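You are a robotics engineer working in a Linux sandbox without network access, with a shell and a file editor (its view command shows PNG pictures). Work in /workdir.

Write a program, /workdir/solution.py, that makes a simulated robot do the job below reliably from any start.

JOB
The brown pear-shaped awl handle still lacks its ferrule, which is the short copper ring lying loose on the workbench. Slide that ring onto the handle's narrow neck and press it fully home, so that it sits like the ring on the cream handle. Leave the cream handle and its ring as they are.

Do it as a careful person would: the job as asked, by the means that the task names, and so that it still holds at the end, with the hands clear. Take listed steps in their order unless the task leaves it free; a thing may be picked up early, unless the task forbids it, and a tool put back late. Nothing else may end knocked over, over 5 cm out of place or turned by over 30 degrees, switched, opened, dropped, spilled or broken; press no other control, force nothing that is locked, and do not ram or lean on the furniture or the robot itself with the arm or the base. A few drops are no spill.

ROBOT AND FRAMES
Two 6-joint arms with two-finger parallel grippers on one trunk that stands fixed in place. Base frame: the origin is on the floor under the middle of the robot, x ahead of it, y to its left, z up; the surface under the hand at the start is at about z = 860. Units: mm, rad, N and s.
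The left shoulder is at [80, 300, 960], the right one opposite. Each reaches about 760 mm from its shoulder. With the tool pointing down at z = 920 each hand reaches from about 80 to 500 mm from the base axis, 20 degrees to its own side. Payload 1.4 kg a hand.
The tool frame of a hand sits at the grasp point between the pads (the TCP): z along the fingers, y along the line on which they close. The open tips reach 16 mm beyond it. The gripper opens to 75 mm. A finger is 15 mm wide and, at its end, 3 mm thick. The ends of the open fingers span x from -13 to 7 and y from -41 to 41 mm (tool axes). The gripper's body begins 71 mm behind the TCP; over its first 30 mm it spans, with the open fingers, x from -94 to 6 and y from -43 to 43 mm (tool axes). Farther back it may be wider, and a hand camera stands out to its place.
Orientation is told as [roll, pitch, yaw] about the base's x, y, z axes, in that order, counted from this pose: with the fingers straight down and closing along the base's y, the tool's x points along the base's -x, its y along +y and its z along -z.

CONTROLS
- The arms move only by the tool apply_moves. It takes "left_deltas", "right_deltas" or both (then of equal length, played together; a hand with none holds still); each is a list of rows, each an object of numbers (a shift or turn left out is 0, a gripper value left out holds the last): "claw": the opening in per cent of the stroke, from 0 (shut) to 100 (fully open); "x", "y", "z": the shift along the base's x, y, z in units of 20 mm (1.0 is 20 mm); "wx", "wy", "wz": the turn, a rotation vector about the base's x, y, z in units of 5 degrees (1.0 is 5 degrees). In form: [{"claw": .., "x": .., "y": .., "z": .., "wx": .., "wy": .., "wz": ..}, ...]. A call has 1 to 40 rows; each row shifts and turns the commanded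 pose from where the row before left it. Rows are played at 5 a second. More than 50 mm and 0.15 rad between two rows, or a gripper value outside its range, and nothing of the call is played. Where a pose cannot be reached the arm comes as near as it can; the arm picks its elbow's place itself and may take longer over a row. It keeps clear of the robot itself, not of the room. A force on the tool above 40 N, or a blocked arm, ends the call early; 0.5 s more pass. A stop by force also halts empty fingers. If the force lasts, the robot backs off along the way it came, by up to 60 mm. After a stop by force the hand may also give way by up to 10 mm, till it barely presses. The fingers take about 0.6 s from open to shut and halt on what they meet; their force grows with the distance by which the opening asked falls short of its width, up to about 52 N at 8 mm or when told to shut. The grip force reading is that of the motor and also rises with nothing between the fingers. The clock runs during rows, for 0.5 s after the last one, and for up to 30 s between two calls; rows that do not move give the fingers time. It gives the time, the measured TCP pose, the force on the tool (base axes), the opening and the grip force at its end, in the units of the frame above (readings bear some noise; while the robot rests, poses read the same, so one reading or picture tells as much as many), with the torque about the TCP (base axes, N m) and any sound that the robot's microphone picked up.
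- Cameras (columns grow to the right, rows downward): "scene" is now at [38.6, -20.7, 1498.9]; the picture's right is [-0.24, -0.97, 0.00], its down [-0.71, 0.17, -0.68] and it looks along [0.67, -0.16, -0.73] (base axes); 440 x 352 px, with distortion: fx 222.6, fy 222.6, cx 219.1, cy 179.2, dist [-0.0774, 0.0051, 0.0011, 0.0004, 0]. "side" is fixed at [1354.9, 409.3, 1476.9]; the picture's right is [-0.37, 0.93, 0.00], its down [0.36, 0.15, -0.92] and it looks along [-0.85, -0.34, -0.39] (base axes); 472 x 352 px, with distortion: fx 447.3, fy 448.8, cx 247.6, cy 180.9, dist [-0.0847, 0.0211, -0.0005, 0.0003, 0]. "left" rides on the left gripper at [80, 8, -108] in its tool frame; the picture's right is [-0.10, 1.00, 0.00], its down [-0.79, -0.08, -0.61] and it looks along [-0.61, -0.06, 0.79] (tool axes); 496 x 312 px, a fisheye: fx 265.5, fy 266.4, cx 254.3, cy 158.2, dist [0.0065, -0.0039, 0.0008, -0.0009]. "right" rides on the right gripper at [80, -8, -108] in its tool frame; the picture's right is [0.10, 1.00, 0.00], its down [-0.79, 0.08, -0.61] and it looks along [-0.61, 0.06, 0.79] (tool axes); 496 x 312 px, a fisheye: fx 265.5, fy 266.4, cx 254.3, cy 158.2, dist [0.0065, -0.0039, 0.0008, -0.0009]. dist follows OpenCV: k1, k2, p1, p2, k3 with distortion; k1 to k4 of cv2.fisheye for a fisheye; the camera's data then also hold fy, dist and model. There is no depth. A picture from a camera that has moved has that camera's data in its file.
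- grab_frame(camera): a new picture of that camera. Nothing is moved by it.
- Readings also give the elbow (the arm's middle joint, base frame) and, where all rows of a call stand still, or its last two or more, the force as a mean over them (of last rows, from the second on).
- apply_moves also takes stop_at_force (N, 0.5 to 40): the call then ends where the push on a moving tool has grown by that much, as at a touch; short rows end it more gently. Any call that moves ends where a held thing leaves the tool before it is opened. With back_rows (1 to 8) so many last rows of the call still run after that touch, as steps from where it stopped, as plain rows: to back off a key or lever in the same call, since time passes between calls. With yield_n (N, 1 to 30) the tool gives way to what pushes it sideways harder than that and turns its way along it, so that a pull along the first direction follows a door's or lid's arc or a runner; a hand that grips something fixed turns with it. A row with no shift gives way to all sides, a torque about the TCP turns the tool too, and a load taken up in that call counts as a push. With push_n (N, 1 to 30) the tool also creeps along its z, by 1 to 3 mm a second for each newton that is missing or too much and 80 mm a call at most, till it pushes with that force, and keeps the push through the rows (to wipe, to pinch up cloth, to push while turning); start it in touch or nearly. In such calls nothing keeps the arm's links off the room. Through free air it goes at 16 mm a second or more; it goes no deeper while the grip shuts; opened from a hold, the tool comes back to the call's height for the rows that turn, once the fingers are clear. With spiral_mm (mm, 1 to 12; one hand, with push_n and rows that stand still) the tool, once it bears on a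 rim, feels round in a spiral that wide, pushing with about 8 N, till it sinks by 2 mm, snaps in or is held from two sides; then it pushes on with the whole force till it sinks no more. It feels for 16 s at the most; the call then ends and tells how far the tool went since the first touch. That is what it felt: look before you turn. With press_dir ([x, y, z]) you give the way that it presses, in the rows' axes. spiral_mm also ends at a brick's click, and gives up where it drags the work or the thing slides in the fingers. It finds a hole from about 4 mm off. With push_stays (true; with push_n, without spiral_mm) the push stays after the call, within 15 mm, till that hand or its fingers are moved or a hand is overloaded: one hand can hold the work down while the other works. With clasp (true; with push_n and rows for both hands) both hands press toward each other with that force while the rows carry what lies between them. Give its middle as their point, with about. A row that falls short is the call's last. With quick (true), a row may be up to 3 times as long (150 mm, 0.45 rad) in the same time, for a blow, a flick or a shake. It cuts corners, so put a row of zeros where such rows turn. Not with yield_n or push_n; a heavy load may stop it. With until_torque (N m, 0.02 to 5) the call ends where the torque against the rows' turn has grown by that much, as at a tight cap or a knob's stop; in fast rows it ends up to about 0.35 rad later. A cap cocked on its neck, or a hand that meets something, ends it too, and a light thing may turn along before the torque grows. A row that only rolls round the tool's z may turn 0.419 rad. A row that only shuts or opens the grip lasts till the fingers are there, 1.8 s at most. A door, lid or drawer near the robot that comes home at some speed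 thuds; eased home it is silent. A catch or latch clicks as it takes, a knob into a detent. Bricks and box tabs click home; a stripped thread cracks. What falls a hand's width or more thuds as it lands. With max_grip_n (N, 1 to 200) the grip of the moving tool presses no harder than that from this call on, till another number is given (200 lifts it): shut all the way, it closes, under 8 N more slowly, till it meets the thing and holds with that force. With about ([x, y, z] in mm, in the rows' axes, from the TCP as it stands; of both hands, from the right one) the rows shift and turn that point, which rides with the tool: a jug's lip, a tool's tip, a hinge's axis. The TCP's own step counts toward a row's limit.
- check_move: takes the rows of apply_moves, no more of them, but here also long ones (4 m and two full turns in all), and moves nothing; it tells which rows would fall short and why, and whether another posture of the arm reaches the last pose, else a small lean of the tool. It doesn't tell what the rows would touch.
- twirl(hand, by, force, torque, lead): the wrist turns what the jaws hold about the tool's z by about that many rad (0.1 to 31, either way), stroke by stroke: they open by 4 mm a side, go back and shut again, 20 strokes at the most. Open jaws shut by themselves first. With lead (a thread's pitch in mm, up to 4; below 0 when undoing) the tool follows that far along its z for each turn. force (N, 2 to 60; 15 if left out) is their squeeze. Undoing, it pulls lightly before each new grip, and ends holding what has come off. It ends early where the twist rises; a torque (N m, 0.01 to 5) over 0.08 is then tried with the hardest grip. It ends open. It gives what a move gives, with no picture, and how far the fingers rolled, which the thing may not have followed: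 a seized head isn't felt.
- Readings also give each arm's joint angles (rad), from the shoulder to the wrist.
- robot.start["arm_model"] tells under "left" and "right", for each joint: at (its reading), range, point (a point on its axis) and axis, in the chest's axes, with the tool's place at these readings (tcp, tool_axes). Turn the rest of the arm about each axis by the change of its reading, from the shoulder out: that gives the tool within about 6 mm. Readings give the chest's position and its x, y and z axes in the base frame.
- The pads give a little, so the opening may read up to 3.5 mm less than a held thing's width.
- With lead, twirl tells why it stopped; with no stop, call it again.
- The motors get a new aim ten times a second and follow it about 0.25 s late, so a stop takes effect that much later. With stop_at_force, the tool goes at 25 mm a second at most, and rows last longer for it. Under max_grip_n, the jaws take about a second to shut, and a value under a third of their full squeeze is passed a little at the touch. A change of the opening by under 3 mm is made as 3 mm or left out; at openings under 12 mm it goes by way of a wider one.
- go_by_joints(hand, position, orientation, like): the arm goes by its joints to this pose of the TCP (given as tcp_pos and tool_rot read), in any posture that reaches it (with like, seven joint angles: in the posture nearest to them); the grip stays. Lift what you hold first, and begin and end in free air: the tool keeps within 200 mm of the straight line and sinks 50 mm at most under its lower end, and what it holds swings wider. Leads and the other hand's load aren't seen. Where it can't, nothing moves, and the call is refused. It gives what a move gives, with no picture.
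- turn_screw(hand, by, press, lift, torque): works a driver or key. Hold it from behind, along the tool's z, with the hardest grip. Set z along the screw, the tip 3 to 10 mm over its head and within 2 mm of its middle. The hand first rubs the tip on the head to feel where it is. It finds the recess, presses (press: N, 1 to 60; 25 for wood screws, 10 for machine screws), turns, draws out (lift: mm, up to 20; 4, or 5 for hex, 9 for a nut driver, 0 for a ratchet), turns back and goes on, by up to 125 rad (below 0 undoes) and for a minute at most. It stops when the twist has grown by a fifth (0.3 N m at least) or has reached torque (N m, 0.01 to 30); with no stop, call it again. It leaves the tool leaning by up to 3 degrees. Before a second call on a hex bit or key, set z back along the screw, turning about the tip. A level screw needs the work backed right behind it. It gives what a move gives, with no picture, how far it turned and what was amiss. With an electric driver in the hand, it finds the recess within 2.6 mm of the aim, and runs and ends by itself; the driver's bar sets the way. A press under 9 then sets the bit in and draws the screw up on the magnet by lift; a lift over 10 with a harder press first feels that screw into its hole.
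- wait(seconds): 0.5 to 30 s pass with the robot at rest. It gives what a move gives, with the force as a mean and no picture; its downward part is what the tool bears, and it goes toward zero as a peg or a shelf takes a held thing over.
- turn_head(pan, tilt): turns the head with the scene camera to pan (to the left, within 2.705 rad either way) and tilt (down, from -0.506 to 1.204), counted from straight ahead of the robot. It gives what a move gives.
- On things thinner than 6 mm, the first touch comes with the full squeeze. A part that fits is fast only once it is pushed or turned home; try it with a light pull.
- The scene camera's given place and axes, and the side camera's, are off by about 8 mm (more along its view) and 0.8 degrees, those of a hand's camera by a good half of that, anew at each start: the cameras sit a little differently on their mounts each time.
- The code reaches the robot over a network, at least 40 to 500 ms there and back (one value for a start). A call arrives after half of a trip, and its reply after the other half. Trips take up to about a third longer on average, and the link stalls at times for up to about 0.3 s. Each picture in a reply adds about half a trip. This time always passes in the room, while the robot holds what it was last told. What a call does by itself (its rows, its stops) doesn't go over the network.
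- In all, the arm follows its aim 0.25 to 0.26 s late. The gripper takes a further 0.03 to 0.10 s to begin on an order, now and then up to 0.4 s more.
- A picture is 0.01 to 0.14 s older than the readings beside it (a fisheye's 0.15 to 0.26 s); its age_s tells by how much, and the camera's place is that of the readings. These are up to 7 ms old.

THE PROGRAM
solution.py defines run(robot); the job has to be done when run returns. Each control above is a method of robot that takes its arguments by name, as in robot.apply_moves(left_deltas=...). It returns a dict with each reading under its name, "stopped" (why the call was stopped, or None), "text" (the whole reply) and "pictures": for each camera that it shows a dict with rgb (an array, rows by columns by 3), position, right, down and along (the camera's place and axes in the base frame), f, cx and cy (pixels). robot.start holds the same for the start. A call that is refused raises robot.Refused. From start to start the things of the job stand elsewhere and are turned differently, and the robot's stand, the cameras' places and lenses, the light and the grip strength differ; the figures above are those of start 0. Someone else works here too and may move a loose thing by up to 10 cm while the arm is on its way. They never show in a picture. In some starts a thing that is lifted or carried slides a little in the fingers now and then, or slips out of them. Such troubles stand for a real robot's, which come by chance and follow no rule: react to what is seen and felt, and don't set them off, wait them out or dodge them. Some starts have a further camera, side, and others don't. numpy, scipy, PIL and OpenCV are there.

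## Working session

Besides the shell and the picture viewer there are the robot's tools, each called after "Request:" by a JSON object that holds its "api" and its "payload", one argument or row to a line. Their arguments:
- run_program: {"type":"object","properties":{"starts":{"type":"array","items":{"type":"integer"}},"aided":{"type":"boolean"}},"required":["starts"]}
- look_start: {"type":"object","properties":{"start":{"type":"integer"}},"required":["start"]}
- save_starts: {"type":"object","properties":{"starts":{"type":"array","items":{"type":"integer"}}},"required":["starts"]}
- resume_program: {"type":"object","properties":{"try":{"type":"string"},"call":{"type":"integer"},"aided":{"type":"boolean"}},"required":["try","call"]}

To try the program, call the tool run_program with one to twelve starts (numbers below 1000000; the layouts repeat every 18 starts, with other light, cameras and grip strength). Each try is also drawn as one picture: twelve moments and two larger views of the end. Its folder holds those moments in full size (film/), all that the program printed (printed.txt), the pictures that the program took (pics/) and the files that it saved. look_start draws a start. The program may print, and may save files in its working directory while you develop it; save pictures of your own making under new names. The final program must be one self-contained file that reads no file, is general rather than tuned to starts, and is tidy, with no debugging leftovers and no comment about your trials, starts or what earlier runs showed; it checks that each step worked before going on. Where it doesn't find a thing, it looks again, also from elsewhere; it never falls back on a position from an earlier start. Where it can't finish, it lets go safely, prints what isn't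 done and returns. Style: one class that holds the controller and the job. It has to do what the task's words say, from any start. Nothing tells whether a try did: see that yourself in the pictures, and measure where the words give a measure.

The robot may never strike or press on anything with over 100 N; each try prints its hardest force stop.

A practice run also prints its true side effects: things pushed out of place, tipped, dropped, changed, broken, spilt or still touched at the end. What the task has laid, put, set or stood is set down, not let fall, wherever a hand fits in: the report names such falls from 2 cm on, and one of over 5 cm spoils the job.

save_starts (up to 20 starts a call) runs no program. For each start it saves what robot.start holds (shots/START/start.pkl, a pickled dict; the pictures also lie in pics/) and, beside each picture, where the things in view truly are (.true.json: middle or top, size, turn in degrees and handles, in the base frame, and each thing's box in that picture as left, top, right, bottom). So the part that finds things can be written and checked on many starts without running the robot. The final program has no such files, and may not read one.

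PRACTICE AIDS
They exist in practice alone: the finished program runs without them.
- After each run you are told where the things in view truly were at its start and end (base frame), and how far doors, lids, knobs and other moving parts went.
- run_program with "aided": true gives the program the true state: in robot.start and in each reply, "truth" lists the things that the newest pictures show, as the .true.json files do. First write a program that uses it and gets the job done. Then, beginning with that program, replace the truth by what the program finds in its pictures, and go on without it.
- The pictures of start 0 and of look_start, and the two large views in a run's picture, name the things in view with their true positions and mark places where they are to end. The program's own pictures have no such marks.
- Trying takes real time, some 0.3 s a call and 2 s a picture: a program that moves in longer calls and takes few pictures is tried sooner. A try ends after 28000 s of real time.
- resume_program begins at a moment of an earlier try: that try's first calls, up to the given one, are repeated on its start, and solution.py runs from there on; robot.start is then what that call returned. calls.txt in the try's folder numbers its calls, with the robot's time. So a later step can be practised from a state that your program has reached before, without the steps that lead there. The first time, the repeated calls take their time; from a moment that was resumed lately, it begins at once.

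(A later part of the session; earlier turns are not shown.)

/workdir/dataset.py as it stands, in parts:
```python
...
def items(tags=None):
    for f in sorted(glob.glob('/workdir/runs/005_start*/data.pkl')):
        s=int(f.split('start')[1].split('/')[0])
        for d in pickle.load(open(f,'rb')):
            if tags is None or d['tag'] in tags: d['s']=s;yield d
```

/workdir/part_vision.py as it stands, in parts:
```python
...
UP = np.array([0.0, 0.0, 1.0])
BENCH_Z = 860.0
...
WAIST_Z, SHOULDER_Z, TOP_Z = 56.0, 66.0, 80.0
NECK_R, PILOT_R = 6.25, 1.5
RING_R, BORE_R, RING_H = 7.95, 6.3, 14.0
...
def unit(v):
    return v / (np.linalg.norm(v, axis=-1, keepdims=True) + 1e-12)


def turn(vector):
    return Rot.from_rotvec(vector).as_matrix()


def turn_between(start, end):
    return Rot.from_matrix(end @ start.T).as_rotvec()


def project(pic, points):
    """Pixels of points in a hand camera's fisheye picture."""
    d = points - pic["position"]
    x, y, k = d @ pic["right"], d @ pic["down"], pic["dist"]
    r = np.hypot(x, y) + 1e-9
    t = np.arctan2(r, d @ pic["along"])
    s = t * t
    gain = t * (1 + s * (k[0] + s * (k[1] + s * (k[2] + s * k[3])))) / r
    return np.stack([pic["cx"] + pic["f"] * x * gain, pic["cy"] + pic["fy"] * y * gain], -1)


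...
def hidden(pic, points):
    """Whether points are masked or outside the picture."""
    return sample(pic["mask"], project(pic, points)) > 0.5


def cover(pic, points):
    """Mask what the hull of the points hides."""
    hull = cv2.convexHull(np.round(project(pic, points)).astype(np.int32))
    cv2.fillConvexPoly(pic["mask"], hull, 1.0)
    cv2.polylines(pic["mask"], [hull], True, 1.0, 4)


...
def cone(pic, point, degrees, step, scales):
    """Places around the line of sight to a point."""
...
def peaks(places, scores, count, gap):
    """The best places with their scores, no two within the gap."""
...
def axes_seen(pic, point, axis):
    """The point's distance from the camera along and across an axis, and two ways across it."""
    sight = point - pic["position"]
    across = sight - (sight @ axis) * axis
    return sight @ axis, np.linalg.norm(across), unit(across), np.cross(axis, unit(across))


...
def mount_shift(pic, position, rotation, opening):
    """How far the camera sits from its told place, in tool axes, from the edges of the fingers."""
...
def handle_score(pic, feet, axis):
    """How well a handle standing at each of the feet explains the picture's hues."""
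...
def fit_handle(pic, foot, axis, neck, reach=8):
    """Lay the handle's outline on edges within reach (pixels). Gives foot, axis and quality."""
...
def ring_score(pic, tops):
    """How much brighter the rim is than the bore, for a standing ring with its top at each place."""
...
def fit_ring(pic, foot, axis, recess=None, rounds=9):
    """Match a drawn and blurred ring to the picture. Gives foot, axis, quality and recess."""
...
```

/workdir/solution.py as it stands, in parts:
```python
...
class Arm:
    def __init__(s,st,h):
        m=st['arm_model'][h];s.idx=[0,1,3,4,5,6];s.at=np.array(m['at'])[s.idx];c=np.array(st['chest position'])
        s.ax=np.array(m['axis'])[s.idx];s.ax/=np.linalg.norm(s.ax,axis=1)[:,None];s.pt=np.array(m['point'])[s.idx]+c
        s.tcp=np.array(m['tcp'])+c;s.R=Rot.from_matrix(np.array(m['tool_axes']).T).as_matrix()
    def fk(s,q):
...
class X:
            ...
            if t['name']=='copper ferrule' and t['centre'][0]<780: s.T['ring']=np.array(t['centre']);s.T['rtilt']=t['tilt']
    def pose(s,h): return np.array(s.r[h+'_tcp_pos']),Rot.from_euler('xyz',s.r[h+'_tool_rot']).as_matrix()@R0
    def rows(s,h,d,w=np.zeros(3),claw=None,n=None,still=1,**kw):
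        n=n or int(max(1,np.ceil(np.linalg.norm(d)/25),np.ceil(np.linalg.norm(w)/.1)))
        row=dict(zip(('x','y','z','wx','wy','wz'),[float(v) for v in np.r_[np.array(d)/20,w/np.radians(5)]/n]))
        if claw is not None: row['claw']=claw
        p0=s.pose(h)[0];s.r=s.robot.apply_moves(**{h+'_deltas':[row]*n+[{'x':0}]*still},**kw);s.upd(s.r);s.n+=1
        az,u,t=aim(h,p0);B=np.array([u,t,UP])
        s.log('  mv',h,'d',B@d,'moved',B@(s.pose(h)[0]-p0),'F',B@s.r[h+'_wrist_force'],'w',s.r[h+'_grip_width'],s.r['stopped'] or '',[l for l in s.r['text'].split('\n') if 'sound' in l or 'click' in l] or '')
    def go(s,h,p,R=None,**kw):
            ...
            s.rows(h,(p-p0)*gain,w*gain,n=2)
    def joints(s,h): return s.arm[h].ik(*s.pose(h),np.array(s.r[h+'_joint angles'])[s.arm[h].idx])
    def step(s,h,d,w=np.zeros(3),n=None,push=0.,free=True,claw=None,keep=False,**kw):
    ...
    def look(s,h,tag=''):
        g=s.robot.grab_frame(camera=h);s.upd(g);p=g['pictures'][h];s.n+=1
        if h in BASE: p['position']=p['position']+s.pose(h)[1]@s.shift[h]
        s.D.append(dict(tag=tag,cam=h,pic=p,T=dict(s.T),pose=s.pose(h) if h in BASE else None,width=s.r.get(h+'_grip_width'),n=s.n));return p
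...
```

View /workdir/pics/a.png

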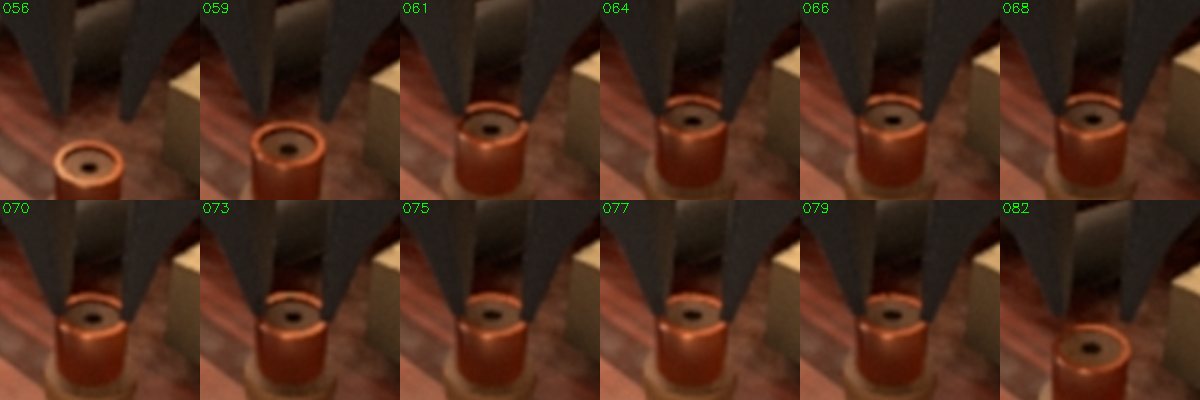

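```bash
cd /workdir; cat > part_job.py <<'E'

# ---------------------------------------------------------------- the robot

HANDS = ("right", "left")
JOINTS = [0, 1, 3, 4, 5, 6]
STIFFNESS = np.array([80e3, 80e3, 80e3, 10e3, 10e3, 10e3])  # of the joints, N mm / rad
SLACK = np.array([4.5, 13, 9, 7, 5.5, 5]) / 1000            # lead that overcomes their friction, rad
FLEX = 0.07                                                 # give of the links beside that of the joints
FINGERS_DOWN = np.diag([-1.0, 1.0, -1.0])
TIP = np.array([5.0, 0.0, 15.5])                            # lowest corner of a tilted finger, tool axes
FINGER = [(16, -5, 1.5), (4, -13.5, 4.1), (-11, -24, 6.7),  # sections of a finger: z, least x, thickness
          (-26, -34, 12.8), (-41, -45, 19.2), (-62, -60, 29)]
STROKE = 75.0

LEAN = np.radians(24)
PRESS_STEPS = (2, 5, 9, 13, 17, 20, 23, 25, 27)


class FerruleJob:
    """Drives the two soft arms by their cameras and fits the ferrule."""

    def __init__(self, robot):
        self.robot = robot
        self.reading = robot.start
        chest, chest_axes = np.array(robot.start["chest position"]), np.array(robot.start["chest axes"])
        self.arm = {}
        for hand in HANDS:
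            model = robot.start["arm_model"][hand]
            self.arm[hand] = {
                "at": np.array(model["at"])[JOINTS],
                "range": np.array(model["range"])[JOINTS],
                "axes": unit(np.array(model["axis"])[JOINTS] @ chest_axes),
                "points": np.array(model["point"])[JOINTS] @ chest_axes + chest,
                "tcp": np.array(model["tcp"]) @ chest_axes + chest,
                "tool": Rot.from_matrix((np.array(model["tool_axes"]) @ chest_axes).T).as_matrix()}
        self.lead = {hand: np.zeros(6) for hand in HANDS}
        self.mount = {hand: np.zeros(3) for hand in HANDS}
        self.neck = NECK_R
        self.held = None

    # ------------------------------------------------------------ kinematics

    def forward(self, hand, angles):
        """Tool position, rotation and Jacobian at the joint angles."""
        arm = self.arm[hand]
        rotation, shift, axes, points = np.eye(3), np.zeros(3), [], []
        for axis, point, angle in zip(arm["axes"], arm["points"], angles - arm["at"]):
            axes.append(rotation @ axis)
            points.append(rotation @ point + shift)
            joint = turn(axis * angle)
            shift, rotation = shift + rotation @ (point - joint @ point), rotation @ joint
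        position = rotation @ arm["tcp"] + shift
        return position, rotation @ arm["tool"], np.hstack([np.cross(axes, position - points), axes]).T

    def inverse(self, hand, position, rotation, angles):
        """The joint angles nearest to a tool pose, and by how much they miss it."""
        weight = np.array([1, 1, 1, 200, 200, 200])
        for _ in range(40):
            at, turned, jacobian = self.forward(hand, angles)
            miss = np.r_[position - at, turn_between(turned, rotation)] * weight
            if np.linalg.norm(miss) < 1e-3:
                break
            jacobian = jacobian * weight[:, None]
            step = np.linalg.solve(jacobian.T @ jacobian + 50 * np.eye(6), jacobian.T @ miss)
            angles = np.clip(angles + step / max(1, np.abs(step).max() / 0.3), *self.arm[hand]["range"].T)
        return angles, np.linalg.norm(miss)

    def pose(self, hand):
        rotation = Rot.from_euler("xyz", self.reading[hand + "_tool_rot"]).as_matrix()
        return np.array(self.reading[hand + "_tcp_pos"]), rotation @ FINGERS_DOWN

    def angles(self, hand):
        return self.inverse(hand, *self.pose(hand), np.array(self.reading[hand + "_joint angles"])[JOINTS])[0]

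    def opening(self, hand):
        return self.reading[hand + "_grip_width"]

    def radius(self, hand, place):
        return np.linalg.norm((place - self.arm[hand]["points"][0])[:2])

    def bearings(self, hand, place, up=UP):
        """The ways out from the shoulder, to the left and up at a place."""
        left = unit(np.cross(up, (place - self.arm[hand]["points"][0]) * [1, 1, 0]))
        return np.array([np.cross(left, up), left, up])

    def posture(self, hand, place, tilt, up=UP):
        """The tool's rotation with the fingers tilted outward from straight down by so many degrees."""
        return self.bearings(hand, place, up).T @ turn([0, -np.radians(tilt), 0]) @ FINGERS_DOWN

    def least_tilt(self, hand, place, tilts):
        """The first of the tilts with which the hand reaches a place and a little beyond, or None."""
        beyond = place + 15 * self.bearings(hand, place)[0]
        for tilt in tilts:
            if self.inverse(hand, beyond, self.posture(hand, place, tilt), self.arm[hand]["at"])[1] < 0.5:
                return tilt
        return None

    # ------------------------------------------------------------ motion

    def play(self, hand, aims, opening=None):
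        """Lead the commanded pose through joint aims. Tells whether that ran to its end."""
        poses = [self.forward(hand, q)[:2] for q in (self.angles(hand) + self.lead[hand], *aims)]
        rows = []
        for (start, before), (end, after) in zip(poses, poses[1:]):
            step = np.r_[(end - start) / 20, np.degrees(turn_between(before, after)) / 5]
            parts = int(max(np.linalg.norm(step[:3]) / 2.4, np.linalg.norm(step[3:]) / 1.6)) + 1
            rows += [dict(zip(("x", "y", "z", "wx", "wy", "wz"), (step / parts).tolist()))] * parts
        rows.append({"x": 0})
        if opening is not None:
            rows[0] = dict(rows[0], claw=100 * opening / STROKE)
        for first in range(0, len(rows), 40):
            self.reading = self.robot.apply_moves(**{hand + "_deltas": rows[first:first + 40]})
            if self.reading["stopped"]:
                self.lead[hand] = np.zeros(6)
                return False
        if len(aims):
            self.lead[hand] = aims[-1] - self.angles(hand)
        return True

    def grip(self, hand, opening):
        self.reading = self.robot.apply_moves(**{hand + "_deltas": [{"claw": 100 * opening / STROKE}, {"x": 0}]})

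    def load(self, hand, angles):
        """The lead of the joints that makes the tool press down with one newton."""
        return -self.forward(hand, angles)[2][2] / STIFFNESS

    def move(self, hand, position, rotation=None, opening=None, push=0.0, touching=False, pace=30):
        """Go straight to a pose, each joint led by its slack, pressing down with push on the way."""
        start, before = self.pose(hand)
        swing = np.zeros(3) if rotation is None else turn_between(before, rotation)
        count = int(max(np.linalg.norm(position - start), 300 * np.linalg.norm(swing)) / pace) + 2
        shares = np.linspace(0, 1, count + 1)
        shares -= 0.1 * np.sin(2 * np.pi * shares)
        path = [self.angles(hand)]
        for share in shares[1:]:
            path.append(self.inverse(hand, start + share * (position - start), turn(share * swing) @ before, path[-1])[0])
        ways = np.diff(path, axis=0) / np.diff(shares)[:, None]
        ways = np.vstack([ways, ways[-1]])
        aims = [q + SLACK * np.tanh(way / 0.002) + push * self.load(hand, q) for q, way in zip(path, ways)]
        if not self.play(hand, aims, opening):
            return False
        if not touching:
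            gone = (self.angles(hand) - path[0]) * np.sign(ways[-1])
            trust = np.clip(gone / 0.012, 0, 0.5) + np.clip((np.abs(gone) - 0.03) / 0.1, 0, 0.5)
            lead = np.clip(self.lead[hand], -1.5 * SLACK, 1.5 * SLACK)
            self.lead[hand] = lead + trust * (SLACK * np.sign(ways[-1]) - lead)
        return True

    def shift(self, hand, step, **options):
        return self.move(hand, self.pose(hand)[0] + step, **options)

    def back_off(self, hand, distance):
        """Draw the fingers back along themselves."""
        self.shift(hand, -distance * self.pose(hand)[1][:, 2])

    def go_to_lookout(self, hand, swing=0.0, height=1080):
        """Hold the open hand high over the near edge of the bench, looking across its middle."""
        azimuth = (0.4 + swing) * (1 if hand == "right" else -1)
        place = self.arm[hand]["points"][0] + 400 * np.array([np.cos(azimuth), np.sin(azimuth), 0])
        place[2] = height
        rise = BENCH_Z + TOP_Z + 50 - self.pose(hand)[0][2]
        if rise > 0:
            self.shift(hand, rise * UP - 0.4 * rise * self.bearings(hand, self.pose(hand)[0])[0])
        self.move(hand, place, self.posture(hand, place, 24), opening=STROKE, pace=40)

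    # ------------------------------------------------------------ seeing

    def look(self, hand):
        """A picture from the hand's camera, with its border and the gripper masked."""
        pic = dict(self.robot.grab_frame(camera=hand)["pictures"][hand])
        position, rotation = self.pose(hand)
        pic["position"] = np.array(pic["position"]) + rotation @ self.mount[hand]
        pic["image"] = pic["rgb"].astype(np.float32)
        pic["mask"] = np.ones(pic["image"].shape[:2], np.float32)
        pic["mask"][4:int(project(pic, position + rotation @ [-47, 0, -44])[1]), 4:-4] = 0
        for side in (1, -1):
            for sections in zip(FINGER, FINGER[1:]):
                corners = [[x, side * (self.opening(hand) / 2 + y), z] for z, back, thickness in sections
                           for x, y in ((back, 0), (6.8, 0), (6.8, thickness))]
                cover(pic, position + corners @ rotation.T)
        return pic

    def calibrate(self, hand):
        self.mount[hand] += mount_shift(self.look(hand), *self.pose(hand), self.opening(hand))

    def see_ring(self, pic, foot, up, degrees):
        """The pose of a ring that stands within some degrees of where it is expected, or None."""
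        top = foot + RING_H * up
        distance = np.linalg.norm(top - pic["position"])
        tops = cone(pic, top, degrees, 1.0, (0.88, 1, 1.14))
        tops = tops[~hidden(pic, tops)]
        for place, score in peaks(tops, ring_score(pic, tops), 1, 10):
            place = pic["position"] + distance * unit(place - pic["position"])
            foot, axis = fit_ring(pic, place - RING_H * up, up, rounds=5)[:2]
            foot, axis, quality, _ = fit_ring(pic, foot + RING_H / 2 * (axis - up), up)
            self.note("ring", foot, axis, quality, score)
            if quality > 0.8 and score > 0.2 and abs(np.linalg.norm(foot - pic["position"]) / distance - 1) < 0.25:
                return foot, axis
        return None

    def see_handle(self, pic, foot, up, degrees):
        """The pose of the handle if it stands within some degrees of where it is expected, or None."""
        guesses = [foot]
        if degrees > 2:
            feet = cone(pic, foot + 40 * up, degrees, 2.0, (0.87, 1, 1.15)) - 40 * up
            guesses += [place for place, _ in peaks(feet, handle_score(pic, feet, up), 3, 12)]
        foot, axis, quality = max((fit_handle(pic, guess, up, self.neck) for guess in guesses), key=lambda f: f[2])
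        self.note("handle", foot, axis, quality)
        return (foot, axis) if quality > 0.14 else None

    def note(self, *things):
        pass

    # ------------------------------------------------------------ picking up and setting down

    def approach(self, hand, see, foot, grasp, opening, tolerance):
        """Close in on a part along the fingers, measuring it at each step. Gives its pose, or None
        if it is lost from sight. grasp(foot, up) is the hand's pose at the part."""
        up, back, degrees = UP, 130.0, 10.0
        for _ in range(12):
            goal, rotation = grasp(foot, up)
            if not self.move(hand, goal - back * rotation[:, 2], rotation, opening):
                return None
            seen = see(self.look(hand), foot, up, degrees)
            if seen is None:
                return None
            foot, up = seen[0], unit(up + 1.5 * seen[1])
            position, rotation = self.pose(hand)
            miss = (grasp(foot, up)[0] - position) @ rotation
            self.note("miss", miss)
            if np.linalg.norm(miss) < tolerance:
                return foot, up
            astray = np.hypot(*miss[:2])
            back = max(miss[2], 45) if astray > 8 + 0.2 * miss[2] else 0.0 if miss[2] < 22 else 0.38 * miss[2]
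            degrees = 5.0 if miss[2] > 60 else 3.0
        return None

    def take_ring(self, hand, foot, tilt):
        """Grip the ring by its upper part, so that its lower end stays free. Gives where it stood."""
        def grasp(foot, up):
            rotation = self.posture(hand, foot, tilt, up)
            return foot + [-2.5, 0, 5] @ self.bearings(hand, foot, up) - rotation @ TIP, rotation

        found = self.approach(hand, self.see_ring, foot, grasp, 38.0, 2.0)
        if found is None:
            return None
        foot, up = found
        position, rotation = self.pose(hand)
        self.held = (foot - position) @ rotation * [1, 0, 1], unit(up @ rotation * [1, 0, 1])
        self.grip(hand, 0)
        self.shift(hand, 20 * up, pace=10)
        return foot if self.holds_ring(hand) else None

    def holds_ring(self, hand):
        return abs(self.opening(hand) - 2 * RING_R + 0.7) < 2.0

    def ring_in_hand(self, hand):
        position, rotation = self.pose(hand)
        return position + rotation @ self.held[0], rotation @ self.held[1]

    def carry_handle(self, hand, foot, goal, tilt):
        """Take the handle by its waist and stand it at the goal. Gives where it stood and stands."""
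        def grasp(foot, up):
            return foot + WAIST_Z * up, self.posture(hand, foot, tilt, up)

        found = self.approach(hand, self.see_handle, foot, grasp, STROKE, 2.5)
        if found is None:
            return None
        foot, up = found
        self.grip(hand, 0)
        self.note("gripped", self.opening(hand))
        bearing = self.bearings(hand, foot) @ up
        goal = np.r_[goal[:2], foot[2]]
        position, rotation = grasp(goal, bearing @ self.bearings(hand, goal))
        self.shift(hand, 20 * UP, pace=8)
        self.move(hand, position + 20 * UP, rotation, pace=15)
        for _ in range(8):
            height = self.pose(hand)[0][2]
            self.move(hand, np.r_[position[:2], height - 9], rotation, touching=True, pace=5)
            self.note("lowered", self.pose(hand)[0][2] - height)
            if height - self.pose(hand)[0][2] < 4:
                break
        stands = self.pose(hand)[0] - WAIST_Z * up
        self.shift(hand, 1.5 * UP, touching=True)
        self.grip(hand, STROKE)
        self.back_off(hand, 100)
        return foot, stands

    # ------------------------------------------------------------ fitting the ring

    def watch_both(self, hand, foot, up, degrees=0.0):
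        """Measure the held ring and the handle behind it. Gives the handle's pose, or None."""
        pic = self.look(hand)
        position, rotation = self.pose(hand)
        ring, axis, quality, _ = fit_ring(pic, *self.ring_in_hand(hand))
        self.note("held", (ring - position) @ rotation, axis @ rotation, quality)
        if quality > 0.8:
            change = (ring - position) @ rotation - self.held[0]
            share = 1.0 if np.linalg.norm(change) > 3 else 0.4
            self.held = self.held[0] + share * change, unit(self.held[1] + share * (axis @ rotation * [1, 0, 1] - self.held[1]))
        ring, axis = self.ring_in_hand(hand)
        angle = np.arange(12)[:, None] * np.pi / 6
        across, along = axes_seen(pic, ring, axis)[2:]
        circle = ring + (RING_R + 0.5) * (np.cos(angle) * across + np.sin(angle) * along)
        cover(pic, np.vstack([circle, circle + RING_H * axis]))
        return self.see_handle(pic, foot, up, degrees)

    def slide_on(self, hand, foot):
        """Hook the leaning ring's low edge on the neck, then right it so that it drops on.
        Gives the handle's pose once the ring is on the neck, or None."""
        up = UP

        def bring(top, offset, lean, **options):
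            ways = self.bearings(hand, top, up)
            tilt = np.degrees(np.arctan2(-self.held[1][0], -self.held[1][2]) + lean)
            rotation = self.posture(hand, top, tilt, up)
            self.move(hand, top + offset @ ways - rotation @ self.held[0], rotation, **options)

        def offset():
            return self.bearings(hand, foot, up) @ (self.ring_in_hand(hand)[0] - top)

        top = foot + TOP_Z * up
        bring(top, [-70, 0, 40], 0.0)
        seen = self.watch_both(hand, foot, up, 12.0)
        steps = [[-35, 0, 12]]
        for attempt in range(12):
            for step in steps + [[-21, 0, 5.5], [-13, 0, 3.3], [-5.5, 0, 2.0], [2.5, 0, 0.7]]:
                if seen is None or not self.holds_ring(hand):
                    return None
                foot, up = seen[0], unit(up + seen[1])
                top = foot + TOP_Z * seen[1]
                self.note("at", offset())
                bring(top, step, LEAN, touching=step[0] > 0, pace=10)
                seen = self.watch_both(hand, foot, up)
            if seen is not None:
                top = seen[0] + TOP_Z * seen[1]
            self.note("swept", offset())
            angles = self.angles(hand)
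            load = self.load(hand, angles)
            self.play(hand, [angles + SLACK * np.tanh(load / 0.001) + k * load for k in (0.5, 1.0, 1.5)])
            self.note("pushed", offset())
            bring(self.ring_in_hand(hand)[0], [-1.5, 0, -2], 0.0, push=1.5, touching=True, pace=15)
            seen = self.watch_both(hand, foot, up, 3.0)
            if seen is None:
                return None
            top = seen[0] + TOP_Z * seen[1]
            self.note("righted", offset())
            if offset()[2] < -5 and not self.repeat(hand, attempt, offset()):
                return seen
            self.shift(hand, (8 - offset()[2]) * up, touching=True, pace=8)
            steps = []
        return None

    def repeat(self, hand, attempt, offset):
        return False

    def recess(self, hand, foot, up):
        """How far the neck's end lies below the rim of the ring on the handle."""
        pic = self.look(hand)
        ring = self.see_ring(pic, foot + (SHOULDER_Z + 1) * up, up, 3.0)
        if ring is None:
            return None
        ring, axis, quality, depth = fit_ring(pic, ring[0], up, 0.8)
        self.note("recess", ring, quality, depth)
        return depth

    def press_home(self, hand, foot, up, tilt):
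        """Stand the fingertips on the ring's rim and press straight down."""
        self.neck = RING_R
        rotation = self.posture(hand, foot, tilt, up)
        top = foot + (TOP_Z + 1.5) * up
        self.move(hand, top + 30 * up - rotation @ TIP, rotation)
        self.grip(hand, 11.3)
        for height in (16, 9, 4, 4, 4, 4):
            self.move(hand, top + height * up - rotation @ TIP, rotation)
            seen = self.see_handle(self.look(hand), foot, up, 3.0)
            if seen is None:
                return None
            foot, up = seen[0], unit(2 * up + seen[1])
            top = foot + (TOP_Z + 1.5) * seen[1]
            position, turned = self.pose(hand)
            miss = self.bearings(hand, foot, up) @ (position + turned @ TIP - top)
            self.note("over", miss)
            if miss[2] < 7 and abs(miss[0]) < 2.5 and abs(miss[1]) < 0.8:
                break
        self.shift(hand, [-miss[0], 0, -miss[2] - 1.5] @ self.bearings(hand, foot, up), touching=True, pace=4)
        start, rotation = self.pose(hand)
        angles = self.angles(hand)
        jacobian, load = self.forward(hand, angles)[2], self.load(hand, angles)
        aim, force = angles + SLACK * np.tanh(load / 0.001), 0
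        for step in PRESS_STEPS + PRESS_STEPS[-3::-2] + (0,):
            drift = (start + FLEX * force * jacobian[:3] @ load - self.pose(hand)[0]) * [1, 1, 0]
            drift *= max(0, 1 - 2.0 / (np.linalg.norm(drift) + 1e-6))
            change = (1 + FLEX) * (step - force) * load + 0.7 * np.linalg.solve(jacobian, np.r_[drift, 0, 0, 0])
            if not self.play(hand, [aim + change * k / 3 for k in (1, 2, 3)]):
                break
            aim, force = aim + change, step
            self.note("press", force, self.bearings(hand, foot, up) @ (self.pose(hand)[0] - start), self.bearings(hand, foot, up) @ self.reading[hand + "_wrist_force"], self.lead[hand] * 100)
        self.move(hand, start + 15 * up, rotation, pace=8)
        return foot, up
E
cat > part_dev.py <<'E'

import pickle, traceback
np.set_printoptions(suppress=True, precision=1, linewidth=220)


class Dev(FerruleJob):
    REPEAT = 0

    def __init__(self, robot):
        super().__init__(robot)
        self.out, self.D, self.T, self.tag, self.n = open("log.txt", "w"), [], {}, "", 0
        self.upd(robot.start)
        grab, moves = robot.grab_frame, robot.apply_moves

        class Proxy:
            start, Refused = robot.start, robot.Refused

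            def grab_frame(_, **k):
                r = grab(**k); self.n += 1; self.upd(r); return r

            def apply_moves(_, **k):
                r = moves(**k); self.n += 1
                odd = [l for l in r["text"].split("\n") if "sound" in l or "heard" in l]
                if r["stopped"] or odd: self.log("STOP", r["stopped"], odd)
                return r
        self.robot = Proxy()

    def upd(self, r):
        for t in r.get("truth", []):
            if t["name"] == "walnut awl handle": self.T.update(handle=np.array(t["centre"]), htilt=t["tilt"])
            if t["name"] == "copper ferrule" and t["centre"][0] < 790: self.T.update(ring=np.array(t["centre"]), rtilt=t["tilt"])

    def log(self, *a):
        print(self.n, *[round(float(x), 2) if isinstance(x, (float, np.floating)) else x for x in a], file=self.out, flush=True)

    def note(self, what, *a):
        T = self.T
        if what in ("ring", "handle"):
            if T: a = (a[0], np.degrees(a[1][:2]), *a[2:], "true", T[what], T[what[0] + "tilt"])
            if self.D: self.D[-1].setdefault("fits", []).append((what, *a[:3]))
        if what == "held": a = (a[0], np.degrees(np.arctan2(-a[1][0], -a[1][2])), a[2])
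        if what in ("at", "swept", "righted", "over", "recess", "press") and T: a = (*a, "true", T["ring"] - T["handle"] - [0, 0, 47], T["handle"], T["htilt"])
        self.log(what, *a)

    def look(self, hand):
        pic = super().look(hand)
        keep = {k: v for k, v in pic.items() if k not in ("image", "mask")}
        self.D.append(dict(tag=self.tag + str(self.n), cam=hand, pic=keep, mask=pic["mask"] > .5, T=dict(self.T), pose=self.pose(hand), width=self.opening(hand), n=self.n))
        return pic

    def move(self, hand, position, rotation=None, *a, **k):
        p0 = self.pose(hand)[0]
        ok = super().move(hand, position, rotation, *a, **k)
        B = self.bearings(hand, p0)
        self.log("   mv", hand, B @ (position - p0), "err", B @ (self.pose(hand)[0] - position), "" if rotation is None else np.degrees(B @ turn_between(rotation, self.pose(hand)[1])))
        return ok

    def repeat(self, hand, attempt, offset):
        return attempt < self.REPEAT

    def guarded(self, job):
        try:
            job(self)
        except Exception:
            self.log(traceback.format_exc()); print(traceback.format_exc()[-400:])
        pickle.dump(self.D, open("data.pkl", "wb"))

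E
cat > exp20.py <<'E'
def job(s):
    s.tag = "survey"
    for h in HANDS:
        s.go_to_lookout(h); s.calibrate(h); s.log("mount", s.mount[h]); s.look(h)
    for h in HANDS:
        s.go_to_lookout(h, -.35); s.look(h)
    ring, handle = s.T["ring"] - 7 * UP, s.T["handle"] - 40 * UP
    tilt = s.least_tilt("right", ring + 20 * UP, range(30, 47, 2)); s.log("tilt", tilt); s.tag = "ring"
    spot = s.take_ring("right", ring, tilt)
    if spot is None: print("no ring"); return
    home = None
    s.shift("right", 95 * UP - 90 * s.bearings("right", ring)[0])
    if s.radius("right", handle) > 565:
        park = np.array([400., -330, 980]); s.move("right", park, s.posture("right", park, tilt))
        goal = spot - max(0, s.radius("right", spot) - 520) * s.bearings("right", spot)[0]
        t2 = s.least_tilt("left", handle + WAIST_Z * UP, range(45, 71, 5)); t3 = s.least_tilt("left", goal + WAIST_Z * UP, range(45, 71, 5)); s.log("tilts", t2, t3); s.tag = "carry"
        r = s.carry_handle("left", handle, goal, max(t2, t3))
        if r is None: print("no handle"); return
        home, handle = r
        s.go_to_lookout("left", -.35)
    s.tag = "slide"
    seen = s.slide_on("right", handle)
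    if seen is None: print("not on"); return
    s.tag = "press"
    s.grip("right", 32); s.shift("right", 38 * seen[1], pace=10)
    s.recess("right", *seen)
    seen = s.press_home("right", *seen, s.least_tilt("right", seen[0] + 110 * UP, range(22, 50, 2)))
    if seen is None: print("no press"); return
    s.recess("right", *seen)
    s.go_to_lookout("right", -.35)
    if home is not None:
        s.tag = "return"
        r = s.carry_handle("left", seen[0] * [1, 1, 0] + BENCH_Z * UP, home, max(t2, t3))
        s.go_to_lookout("left", -.35)


def run(robot):
    s = Dev(robot); s.REPEAT = 2; s.guarded(job)
E
cat part_vision.py part_job.py part_dev.py exp20.py > solution.py; python -c "
import solution,pickle,numpy as np
class R: start=pickle.load(open('shots/0/start.pkl','rb'))
j=solution.FerruleJob(R)
import time;t=time.time()
print(j.angles('right'),j.forward('left',j.angles('left'))[0])
for r in (520,560,600,622,650): print(r,j.least_tilt('right',np.array([60.+r,-300,880]),range(20,47,2)),j.least_tilt('right',np.array([60.+r,-300,960]),range(20,60,2)))
for r in (500,600,650,700,720,740): print(r,j.least_tilt('left',np.array([60.+r,300,916]),range(45,76,5)))
print(time.time()-t)"
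```

```text
[-0.   0.5  1.6  1.   1.6 -0. ] [398.  299.7 886.6]
520 20 24
560 26 34
600 36 42
622 40 46
650 46 52
500 45
600 45
650 50
700 65
720 70
740 None
0.6937892436981201
```

Request:
{"api": "run_program", "payload": {
  "starts": [7,19,21],
  "aided": true
}}

```text
start 7: the program ran to its end; ended at 222 s after 181 calls; force stops 0; side effects: ferrule is still touched; picture: runs/019_start7/film.png
truly, at the start (base frame, mm): walnut awl handle middle [470.0, 42.0, 900.0], turned 167.0 degrees; caliper slider middle [606.0, -291.0, 864.0], slid to -0.0 (shut 0.0, open 120.0); sliding caliper middle [614.0, -230.0, 863.0], turned 90.0 degrees; copper ferrule middle [430.0, -50.0, 867.0], turned -90.0 degrees; half-inch copper pipe middle [665.0, -245.0, 868.0], turned -89.0 degrees; speed dial middle [582.0, 544.0, 967.0], turned to 0.0 degrees (shut 0.0, open 270.0); spindle gouge middle [761.0, 287.0, 877.0], turned -1.0 degrees; pencil middle [650.0, -80.0, 864.0], turned -5.0 degrees; steel awl shaft middle [719.0, -220.0, 862.0], turned 0.0 degrees; maple blank middle [650.0, 70.0, 880.0], turned 2.0 degrees; lathe switch middle [587.0, 592.0, 965.0], turned to -16.0 degrees (shut -16.0, open 16.0); parting tool middle [761.0, 219.0, 877.0], turned 1.0 degrees; roughing gouge middle [761.0, 355.0, 877.0], turned 2.0 degrees; steel awl shaft middle [770.0, -220.0, 862.0], turned -175.0 degrees; cherry blank middle [655.0, -5.0, 880.0], turned -3.0 degrees; round-nose scraper middle [761.0, 151.0, 877.0], turned -2.0 degrees
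truly, at the end (base frame, mm): walnut awl handle middle [472.0, 44.0, 900.0], turned 168.0 degrees; copper ferrule middle [472.0, 43.0, 949.0], turned -83.0 degrees; maple blank middle [650.0, 70.0, 880.0], turned 2.0 degrees; cherry blank middle [655.0, -5.0, 880.0], turned -3.0 degrees; pencil middle [650.0, -80.0, 864.0], turned -5.0 degrees; speed dial middle [582.0, 544.0, 967.0], turned to 0.0 degrees (shut 0.0, open 270.0); round-nose scraper middle [761.0, 151.0, 877.0], turned -2.0 degrees; sliding caliper middle [614.0, -230.0, 863.0], turned 90.0 degrees; spindle gouge middle [761.0, 287.0, 877.0], turned -1.0 degrees; parting tool middle [761.0, 219.0, 877.0], turned 1.0 degrees; copper ferrule middle [810.0, -10.0, 933.0], turned -90.0 degrees; maple awl handle middle [810.0, -10.0, 900.0], turned -90.0 degrees; lathe switch middle [587.0, 592.0, 965.0], turned to -16.0 degrees (shut -16.0, open 16.0); half-inch copper pipe middle [665.0, -245.0, 868.0], turned -89.0 degrees; steel awl shaft middle [719.0, -220.0, 862.0], turned 0.0 degrees; caliper slider middle [606.0, -291.0, 864.0], slid to -0.0 (shut 0.0, open 120.0)
truly, parts that move: caliper slider slides from 0 (shut) to 120 (open) mm: -0 at the start, -0 to -0 on the way, -0 at the end; speed dial turns from 0 (shut) to 270 (open) degrees: 0 at the start, 0 to 0 on the way, 0 at the end; lathe switch turns from -16 (shut) to 16 (open) degrees: -16 at the start, -16 to -16 on the way, -16 at the end
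not on

start 19: the program ran to its end; ended at 182 s after 117 calls; force stops 0; side effects: walnut awl handle tipped; walnut awl handle was pushed out of place; ferrule is still touched; picture: runs/019_start19/film.png
truly, at the start (base frame, mm): walnut awl handle middle [639.0, 102.0, 900.0], turned -87.0 degrees; caliper slider middle [505.0, -351.0, 864.0], slid to -0.0 (shut 0.0, open 120.0); sliding caliper middle [554.0, -314.0, 863.0], turned 45.0 degrees; half-inch copper pipe middle [580.0, -361.0, 868.0], turned -134.0 degrees; steel awl shaft middle [636.0, -381.0, 862.0], turned -45.0 degrees; copper ferrule middle [552.0, -57.0, 867.0], turned -135.0 degrees; pencil middle [686.0, -233.0, 864.0], turned -50.0 degrees; steel awl shaft middle [672.0, -417.0, 862.0], turned 140.0 degrees; paint brush middle [583.0, -548.0, 868.0], turned -45.0 degrees; cherry blank middle [742.0, -184.0, 880.0], turned -48.0 degrees; wooden mallet middle [781.0, -477.0, 890.0], turned -135.0 degrees; maple blank middle [792.0, -127.0, 880.0], turned -43.0 degrees
truly, at the end (base frame, mm): walnut awl handle middle [521.0, -71.0, 875.0], turned -52.0 degrees; copper ferrule middle [522.0, -66.0, 930.0], turned -133.0 degrees; pencil middle [686.0, -233.0, 864.0], turned -50.0 degrees; sliding caliper middle [554.0, -314.0, 863.0], turned 45.0 degrees; cherry blank middle [742.0, -184.0, 880.0], turned -48.0 degrees; caliper slider middle [505.0, -351.0, 864.0], slid to -0.0 (shut 0.0, open 120.0); maple blank middle [792.0, -127.0, 880.0], turned -43.0 degrees; half-inch copper pipe middle [580.0, -361.0, 868.0], turned -134.0 degrees; steel awl shaft middle [636.0, -381.0, 862.0], turned -45.0 degrees; steel awl shaft middle [672.0, -417.0,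 862.0], turned 140.0 degrees; copper ferrule middle [849.0, -297.0, 933.0], turned -135.0 degrees; maple awl handle middle [849.0, -297.0, 900.0], turned -135.0 degrees; round-nose scraper middle [927.0, -148.0, 877.0], turned -47.0 degrees
truly, parts that move: caliper slider slides from 0 (shut) to 120 (open) mm: -0 at the start, -0 to -0 on the way, -0 at the end
not on

start 21: the program ran to its end; ended at 191 s after 135 calls; force stops 0; side effects: ferrule tipped; walnut awl handle on the floor; ferrule on the floor; walnut awl handle was pushed out of place; picture: runs/019_start21/film.png
truly, at the start (base frame, mm): walnut awl handle middle [514.0, 151.0, 900.0], turned -40.0 degrees; copper ferrule middle [630.0, -50.0, 867.0], turned -90.0 degrees; caliper slider middle [806.0, -291.0, 864.0], slid to -0.0 (shut 0.0, open 120.0); sliding caliper middle [814.0, -230.0, 863.0], turned 90.0 degrees
truly, at the end (base frame, mm): walnut awl handle middle [445.0, -129.0, 40.0], turned -36.0 degrees; sliding caliper middle [814.0, -230.0, 863.0], turned 90.0 degrees; caliper slider middle [806.0, -291.0, 864.0], slid to -0.0 (shut 0.0, open 120.0); speed dial middle [782.0, 544.0, 967.0], turned to 0.0 degrees (shut 0.0, open 270.0)
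truly, parts that move: caliper slider slides from 0 (shut) to 120 (open) mm: -0 at the start, -0 to -0 on the way, -0 at the end; speed dial turns from 0 (shut) to 270 (open) degrees: 0 at the start, 0 to 0 on the way, 0 at the end
```

```bash
cd /workdir; cut -c1-170 runs/019_start7/log.txt | grep -v held | head -75
```

```text
1    mv right [-42.1  -0.  105.2] err [-1.3 -0.1 -0.3] 
2    mv right [ 74.2 157.8  90.3] err [ 1.8  0.7 -0.4] [-0.4  0.4  0.1]
3 mount [-4.1 -1.6 -0.4]
5    mv left [-41.6   0.  104.1] err [-0.7 -1.   0.7] 
6    mv left [  72.6 -157.1   89.3] err [ 0.8  1.4 -1.8] [0.2 0.4 0.1]
7 mount [1.8 4.4 0.7]
9    mv right [ -26.3 -137.3    0.5] err [-3.4  0.   0. ] [ 0.3  0.3 -0.5]
11    mv left [-24.  135.8   1.8] err [-0.5 -0.  -0.1] [0.1 0.2 0. ]
12 tilt 30
13    mv right [-76.4 195.2 -86.6] err [-0.7  0.4 -0.7] [-0.2  0.3  0.3]
14 ring [429.3 -49.2 852. ] [2.  1.4] 0.96 1.21 true [430. -50. 867.] 0
14 miss [  2.   -0.1 136.6]
15    mv right [ 41.    0.2 -74.1] err [2.1 0.7 3.6] [ 0.  -1.  -0.2]
16 ring [430.2 -51.9 855.8] [1.2 0.8] 0.96 1.13 true [430. -50. 867.] 0
16 miss [ 3.2 -3.4 50.4]
17    mv right [ 12.8  -3.4 -28.6] err [-3.4  0.  -2. ] [0.1 0.5 0.2]
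18 ring [431.5 -51.9 856.5] [2.2 0.1] 0.96 1.16 true [430. -50. 867.] 0
18 miss [-5.5 -1.1 18.9]
19    mv right [ 13.7  -1.  -14.1] err [-2.5  0.1 -2.9] [ 0.   0.7 -0.2]
20 ring [432.4 -51.8 856.3] [ 2.1 -0. ] 0.96 1.15 true [430. -50. 867.] 0
20 miss [-4.2 -0.4 -0.9]
21    mv right [ 3.3 -0.5  2.7] err [ 4.7 -0.   3. ] [-0.  -1.   0.2]
22 ring [432.1 -51.7 857.2] [2.2 0.3] 0.97 1.48 true [430. -50. 867.] 0
22 miss [ 5.3  0.2 -0.6]
23    mv right [-4.9  0.2 -2.1] err [-3.7  0.3 -3.2] [-0.1  0.6 -0. ]
24 ring [431.  -51.6 857.3] [2.5 0.8] 0.96 1.36 true [430. -50. 867.] 0
24 miss [-4.2  0.6 -1.5]
25    mv right [3.1 0.5 3.3] err [-1.4  0.1 -1.7] [ 0.   0.3 -0.2]
26 ring [430.9 -50.6 857. ] [2.2 0.6] 0.97 1.41 true [430. -50. 867.] 0
26 miss [-2.4  0.8 -0.3]
27    mv right [1.9 0.8 1.4] err [ 3.5 -0.8  3.8] [-0.2 -0.7  0.2]
28 ring [431.7 -49.7 857.2] [1.9 0.1] 0.97 1.55 true [430. -50. 867.] 0
28 miss [3.9 1.  2. ]
29    mv right [-2.5  1.1 -3.6] err [-1.1 -0.4 -1.3] [-0.   0.2 -0.1]
30 ring [430.4 -50.3 857.1] [2.6 0.6] 0.96 1.17 true [430. -50. 867.] 0
30 miss [-0.3  0.6 -1.2]
32    mv right [ 0.8 -0.3 20. ] err [-1.5 -0.  -2. ] 
33    mv right [-90.   -0.4  95. ] err [ 2.4 -1.5  3.9] 
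34    mv right [102.3  50.4   6.3] err [-0.3 -0.4 -4.3] [-0.1  0.9 -0.1]
35 handle [466.2  40.  856.1] [1.9 0.5] 0.23 true [470.  42. 900.] 0
35 at [-69.6   0.6  38.7] true [-56. -43.  39.] [470.  42. 900.] 0
36    mv right [ 26.6  -0.4 -31.1] err [-0.8  0.4  1.6] [ 0.6 -0.2 -0.4]
37 handle [470.1  38.7 856.3] [-1.4 -2.4] 0.23 true [470.  42. 900.] 0
37 at [-31.7   3.7  14.4] true [-35. -24.  14.] [470.  42. 900.] 0
38    mv right [10.5 -3.5 -9.1] err [-1.2  0.4 -2.7] [-0.1  0.1  0.1]
39 handle [470.7  38.9 855.7] [-1.2 -2.2] 0.22 true [470.  42. 900.] 0
39 at [-23.2   0.6   3.8] true [-26. -20.   3.] [470.  42. 900.] 0
40    mv right [10.2 -0.6 -0.2] err [-1.3  0.4 -2.7] [-0.   0.4  0.2]
41 handle [471.   39.2 855.9] [-1.3 -2.1] 0.21 true [470.  42. 900.] 0
41 at [-15.3   0.3   0.5] true [-19. -15.  -1.] [470.  42. 900.] 0
42    mv right [ 9.5 -0.2  1.6] err [ 0.1  0.3 -0.1] [-0.3  0.  -0. ]
43 handle [471.3  40.6 856.1] [-2.1 -3. ] 0.22 true [470.  42. 900.] 0
43 at [-5.4 -0.5  1.7] true [-11.  -9.   1.] [470.  42. 900.] 0
44    mv right [ 7.7  0.5 -0.9] err [-0.5 -0.9  0.5] [-0.2  0.1 -0.2]
45 handle [472.9  41.  856.4] [-1.9 -3. ] 0.22 true [470.  42. 900.] 0
45 swept [-0.4 -0.   1. ] true [-6. -5.  1.] [470.  42. 900.] 0
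46 pushed [-2.   0.6 -3.1]
47    mv right [ 5.6 -0.1  1.3] err [ 2.9 -0.9  6.7] [-0.2 -1.5  0.2]
48 handle [468.8  37.4 858.2] [5.6 3.6] 0.24 true [472.  44. 901.] 3
48 righted [-5.3  0.  -0.5] true [-3. -3. -1.] [472.  44. 901.] 3
49    mv right [-0.4 -0.1  8.4] err [ 0.9 -0.   0.4] 
49 at [-4.9  0.   8. ] true [-3. -3. -1.] [472.  44. 901.] 3
50    mv right [-21.7   0.   -5.4] err [-0.1  0.1  1.7] [-0.1 -0.1 -0.2]
51 handle [470.6  40.1 856.3] [ 0.4 -0.4] 0.24 true [470.  42. 900.] 0
51 at [-18.3  -1.7   8.8] true [-16. -15.   8.] [470.  42. 900.] 0
52    mv right [ 5.   1.8 -5.8] err [-0.6  0.9 -0.6] [-0.1 -0.   0.2]
53 handle [470.2  41.1 856.1] [-1.1 -1.9] 0.25 true [470.  42. 900.] 0
53 at [-10.5   0.1   3.3] true [-13. -11.   3.] [470.  42. 900.] 0
54    mv right [ 4.8 -0.1 -1.4] err [ 0.6 -0.8 -1. ] [ 0.  -0.  -0.2]
55 handle [471.2  41.3 856.6] [-1.8 -2.9] 0.24 true [470.  42. 900.] 0
55 at [-4.9  0.1  0.9] true [-9. -8.  1.] [470.  42. 900.] 0
56    mv right [ 7.2 -0.1 -0.1] err [ 0.7 -0.9  0. ] [ 0.1 -0.1  0. ]
57 handle [473.1  41.2 856.7] [-2.4 -3.5] 0.22 true [470.  42. 900.] 0
57 swept [3.1 0.8 0.6] true [-4. -2.  0.] [470.  42. 900.] 0
58 pushed [ 2.7  0.8 -1.3]
```

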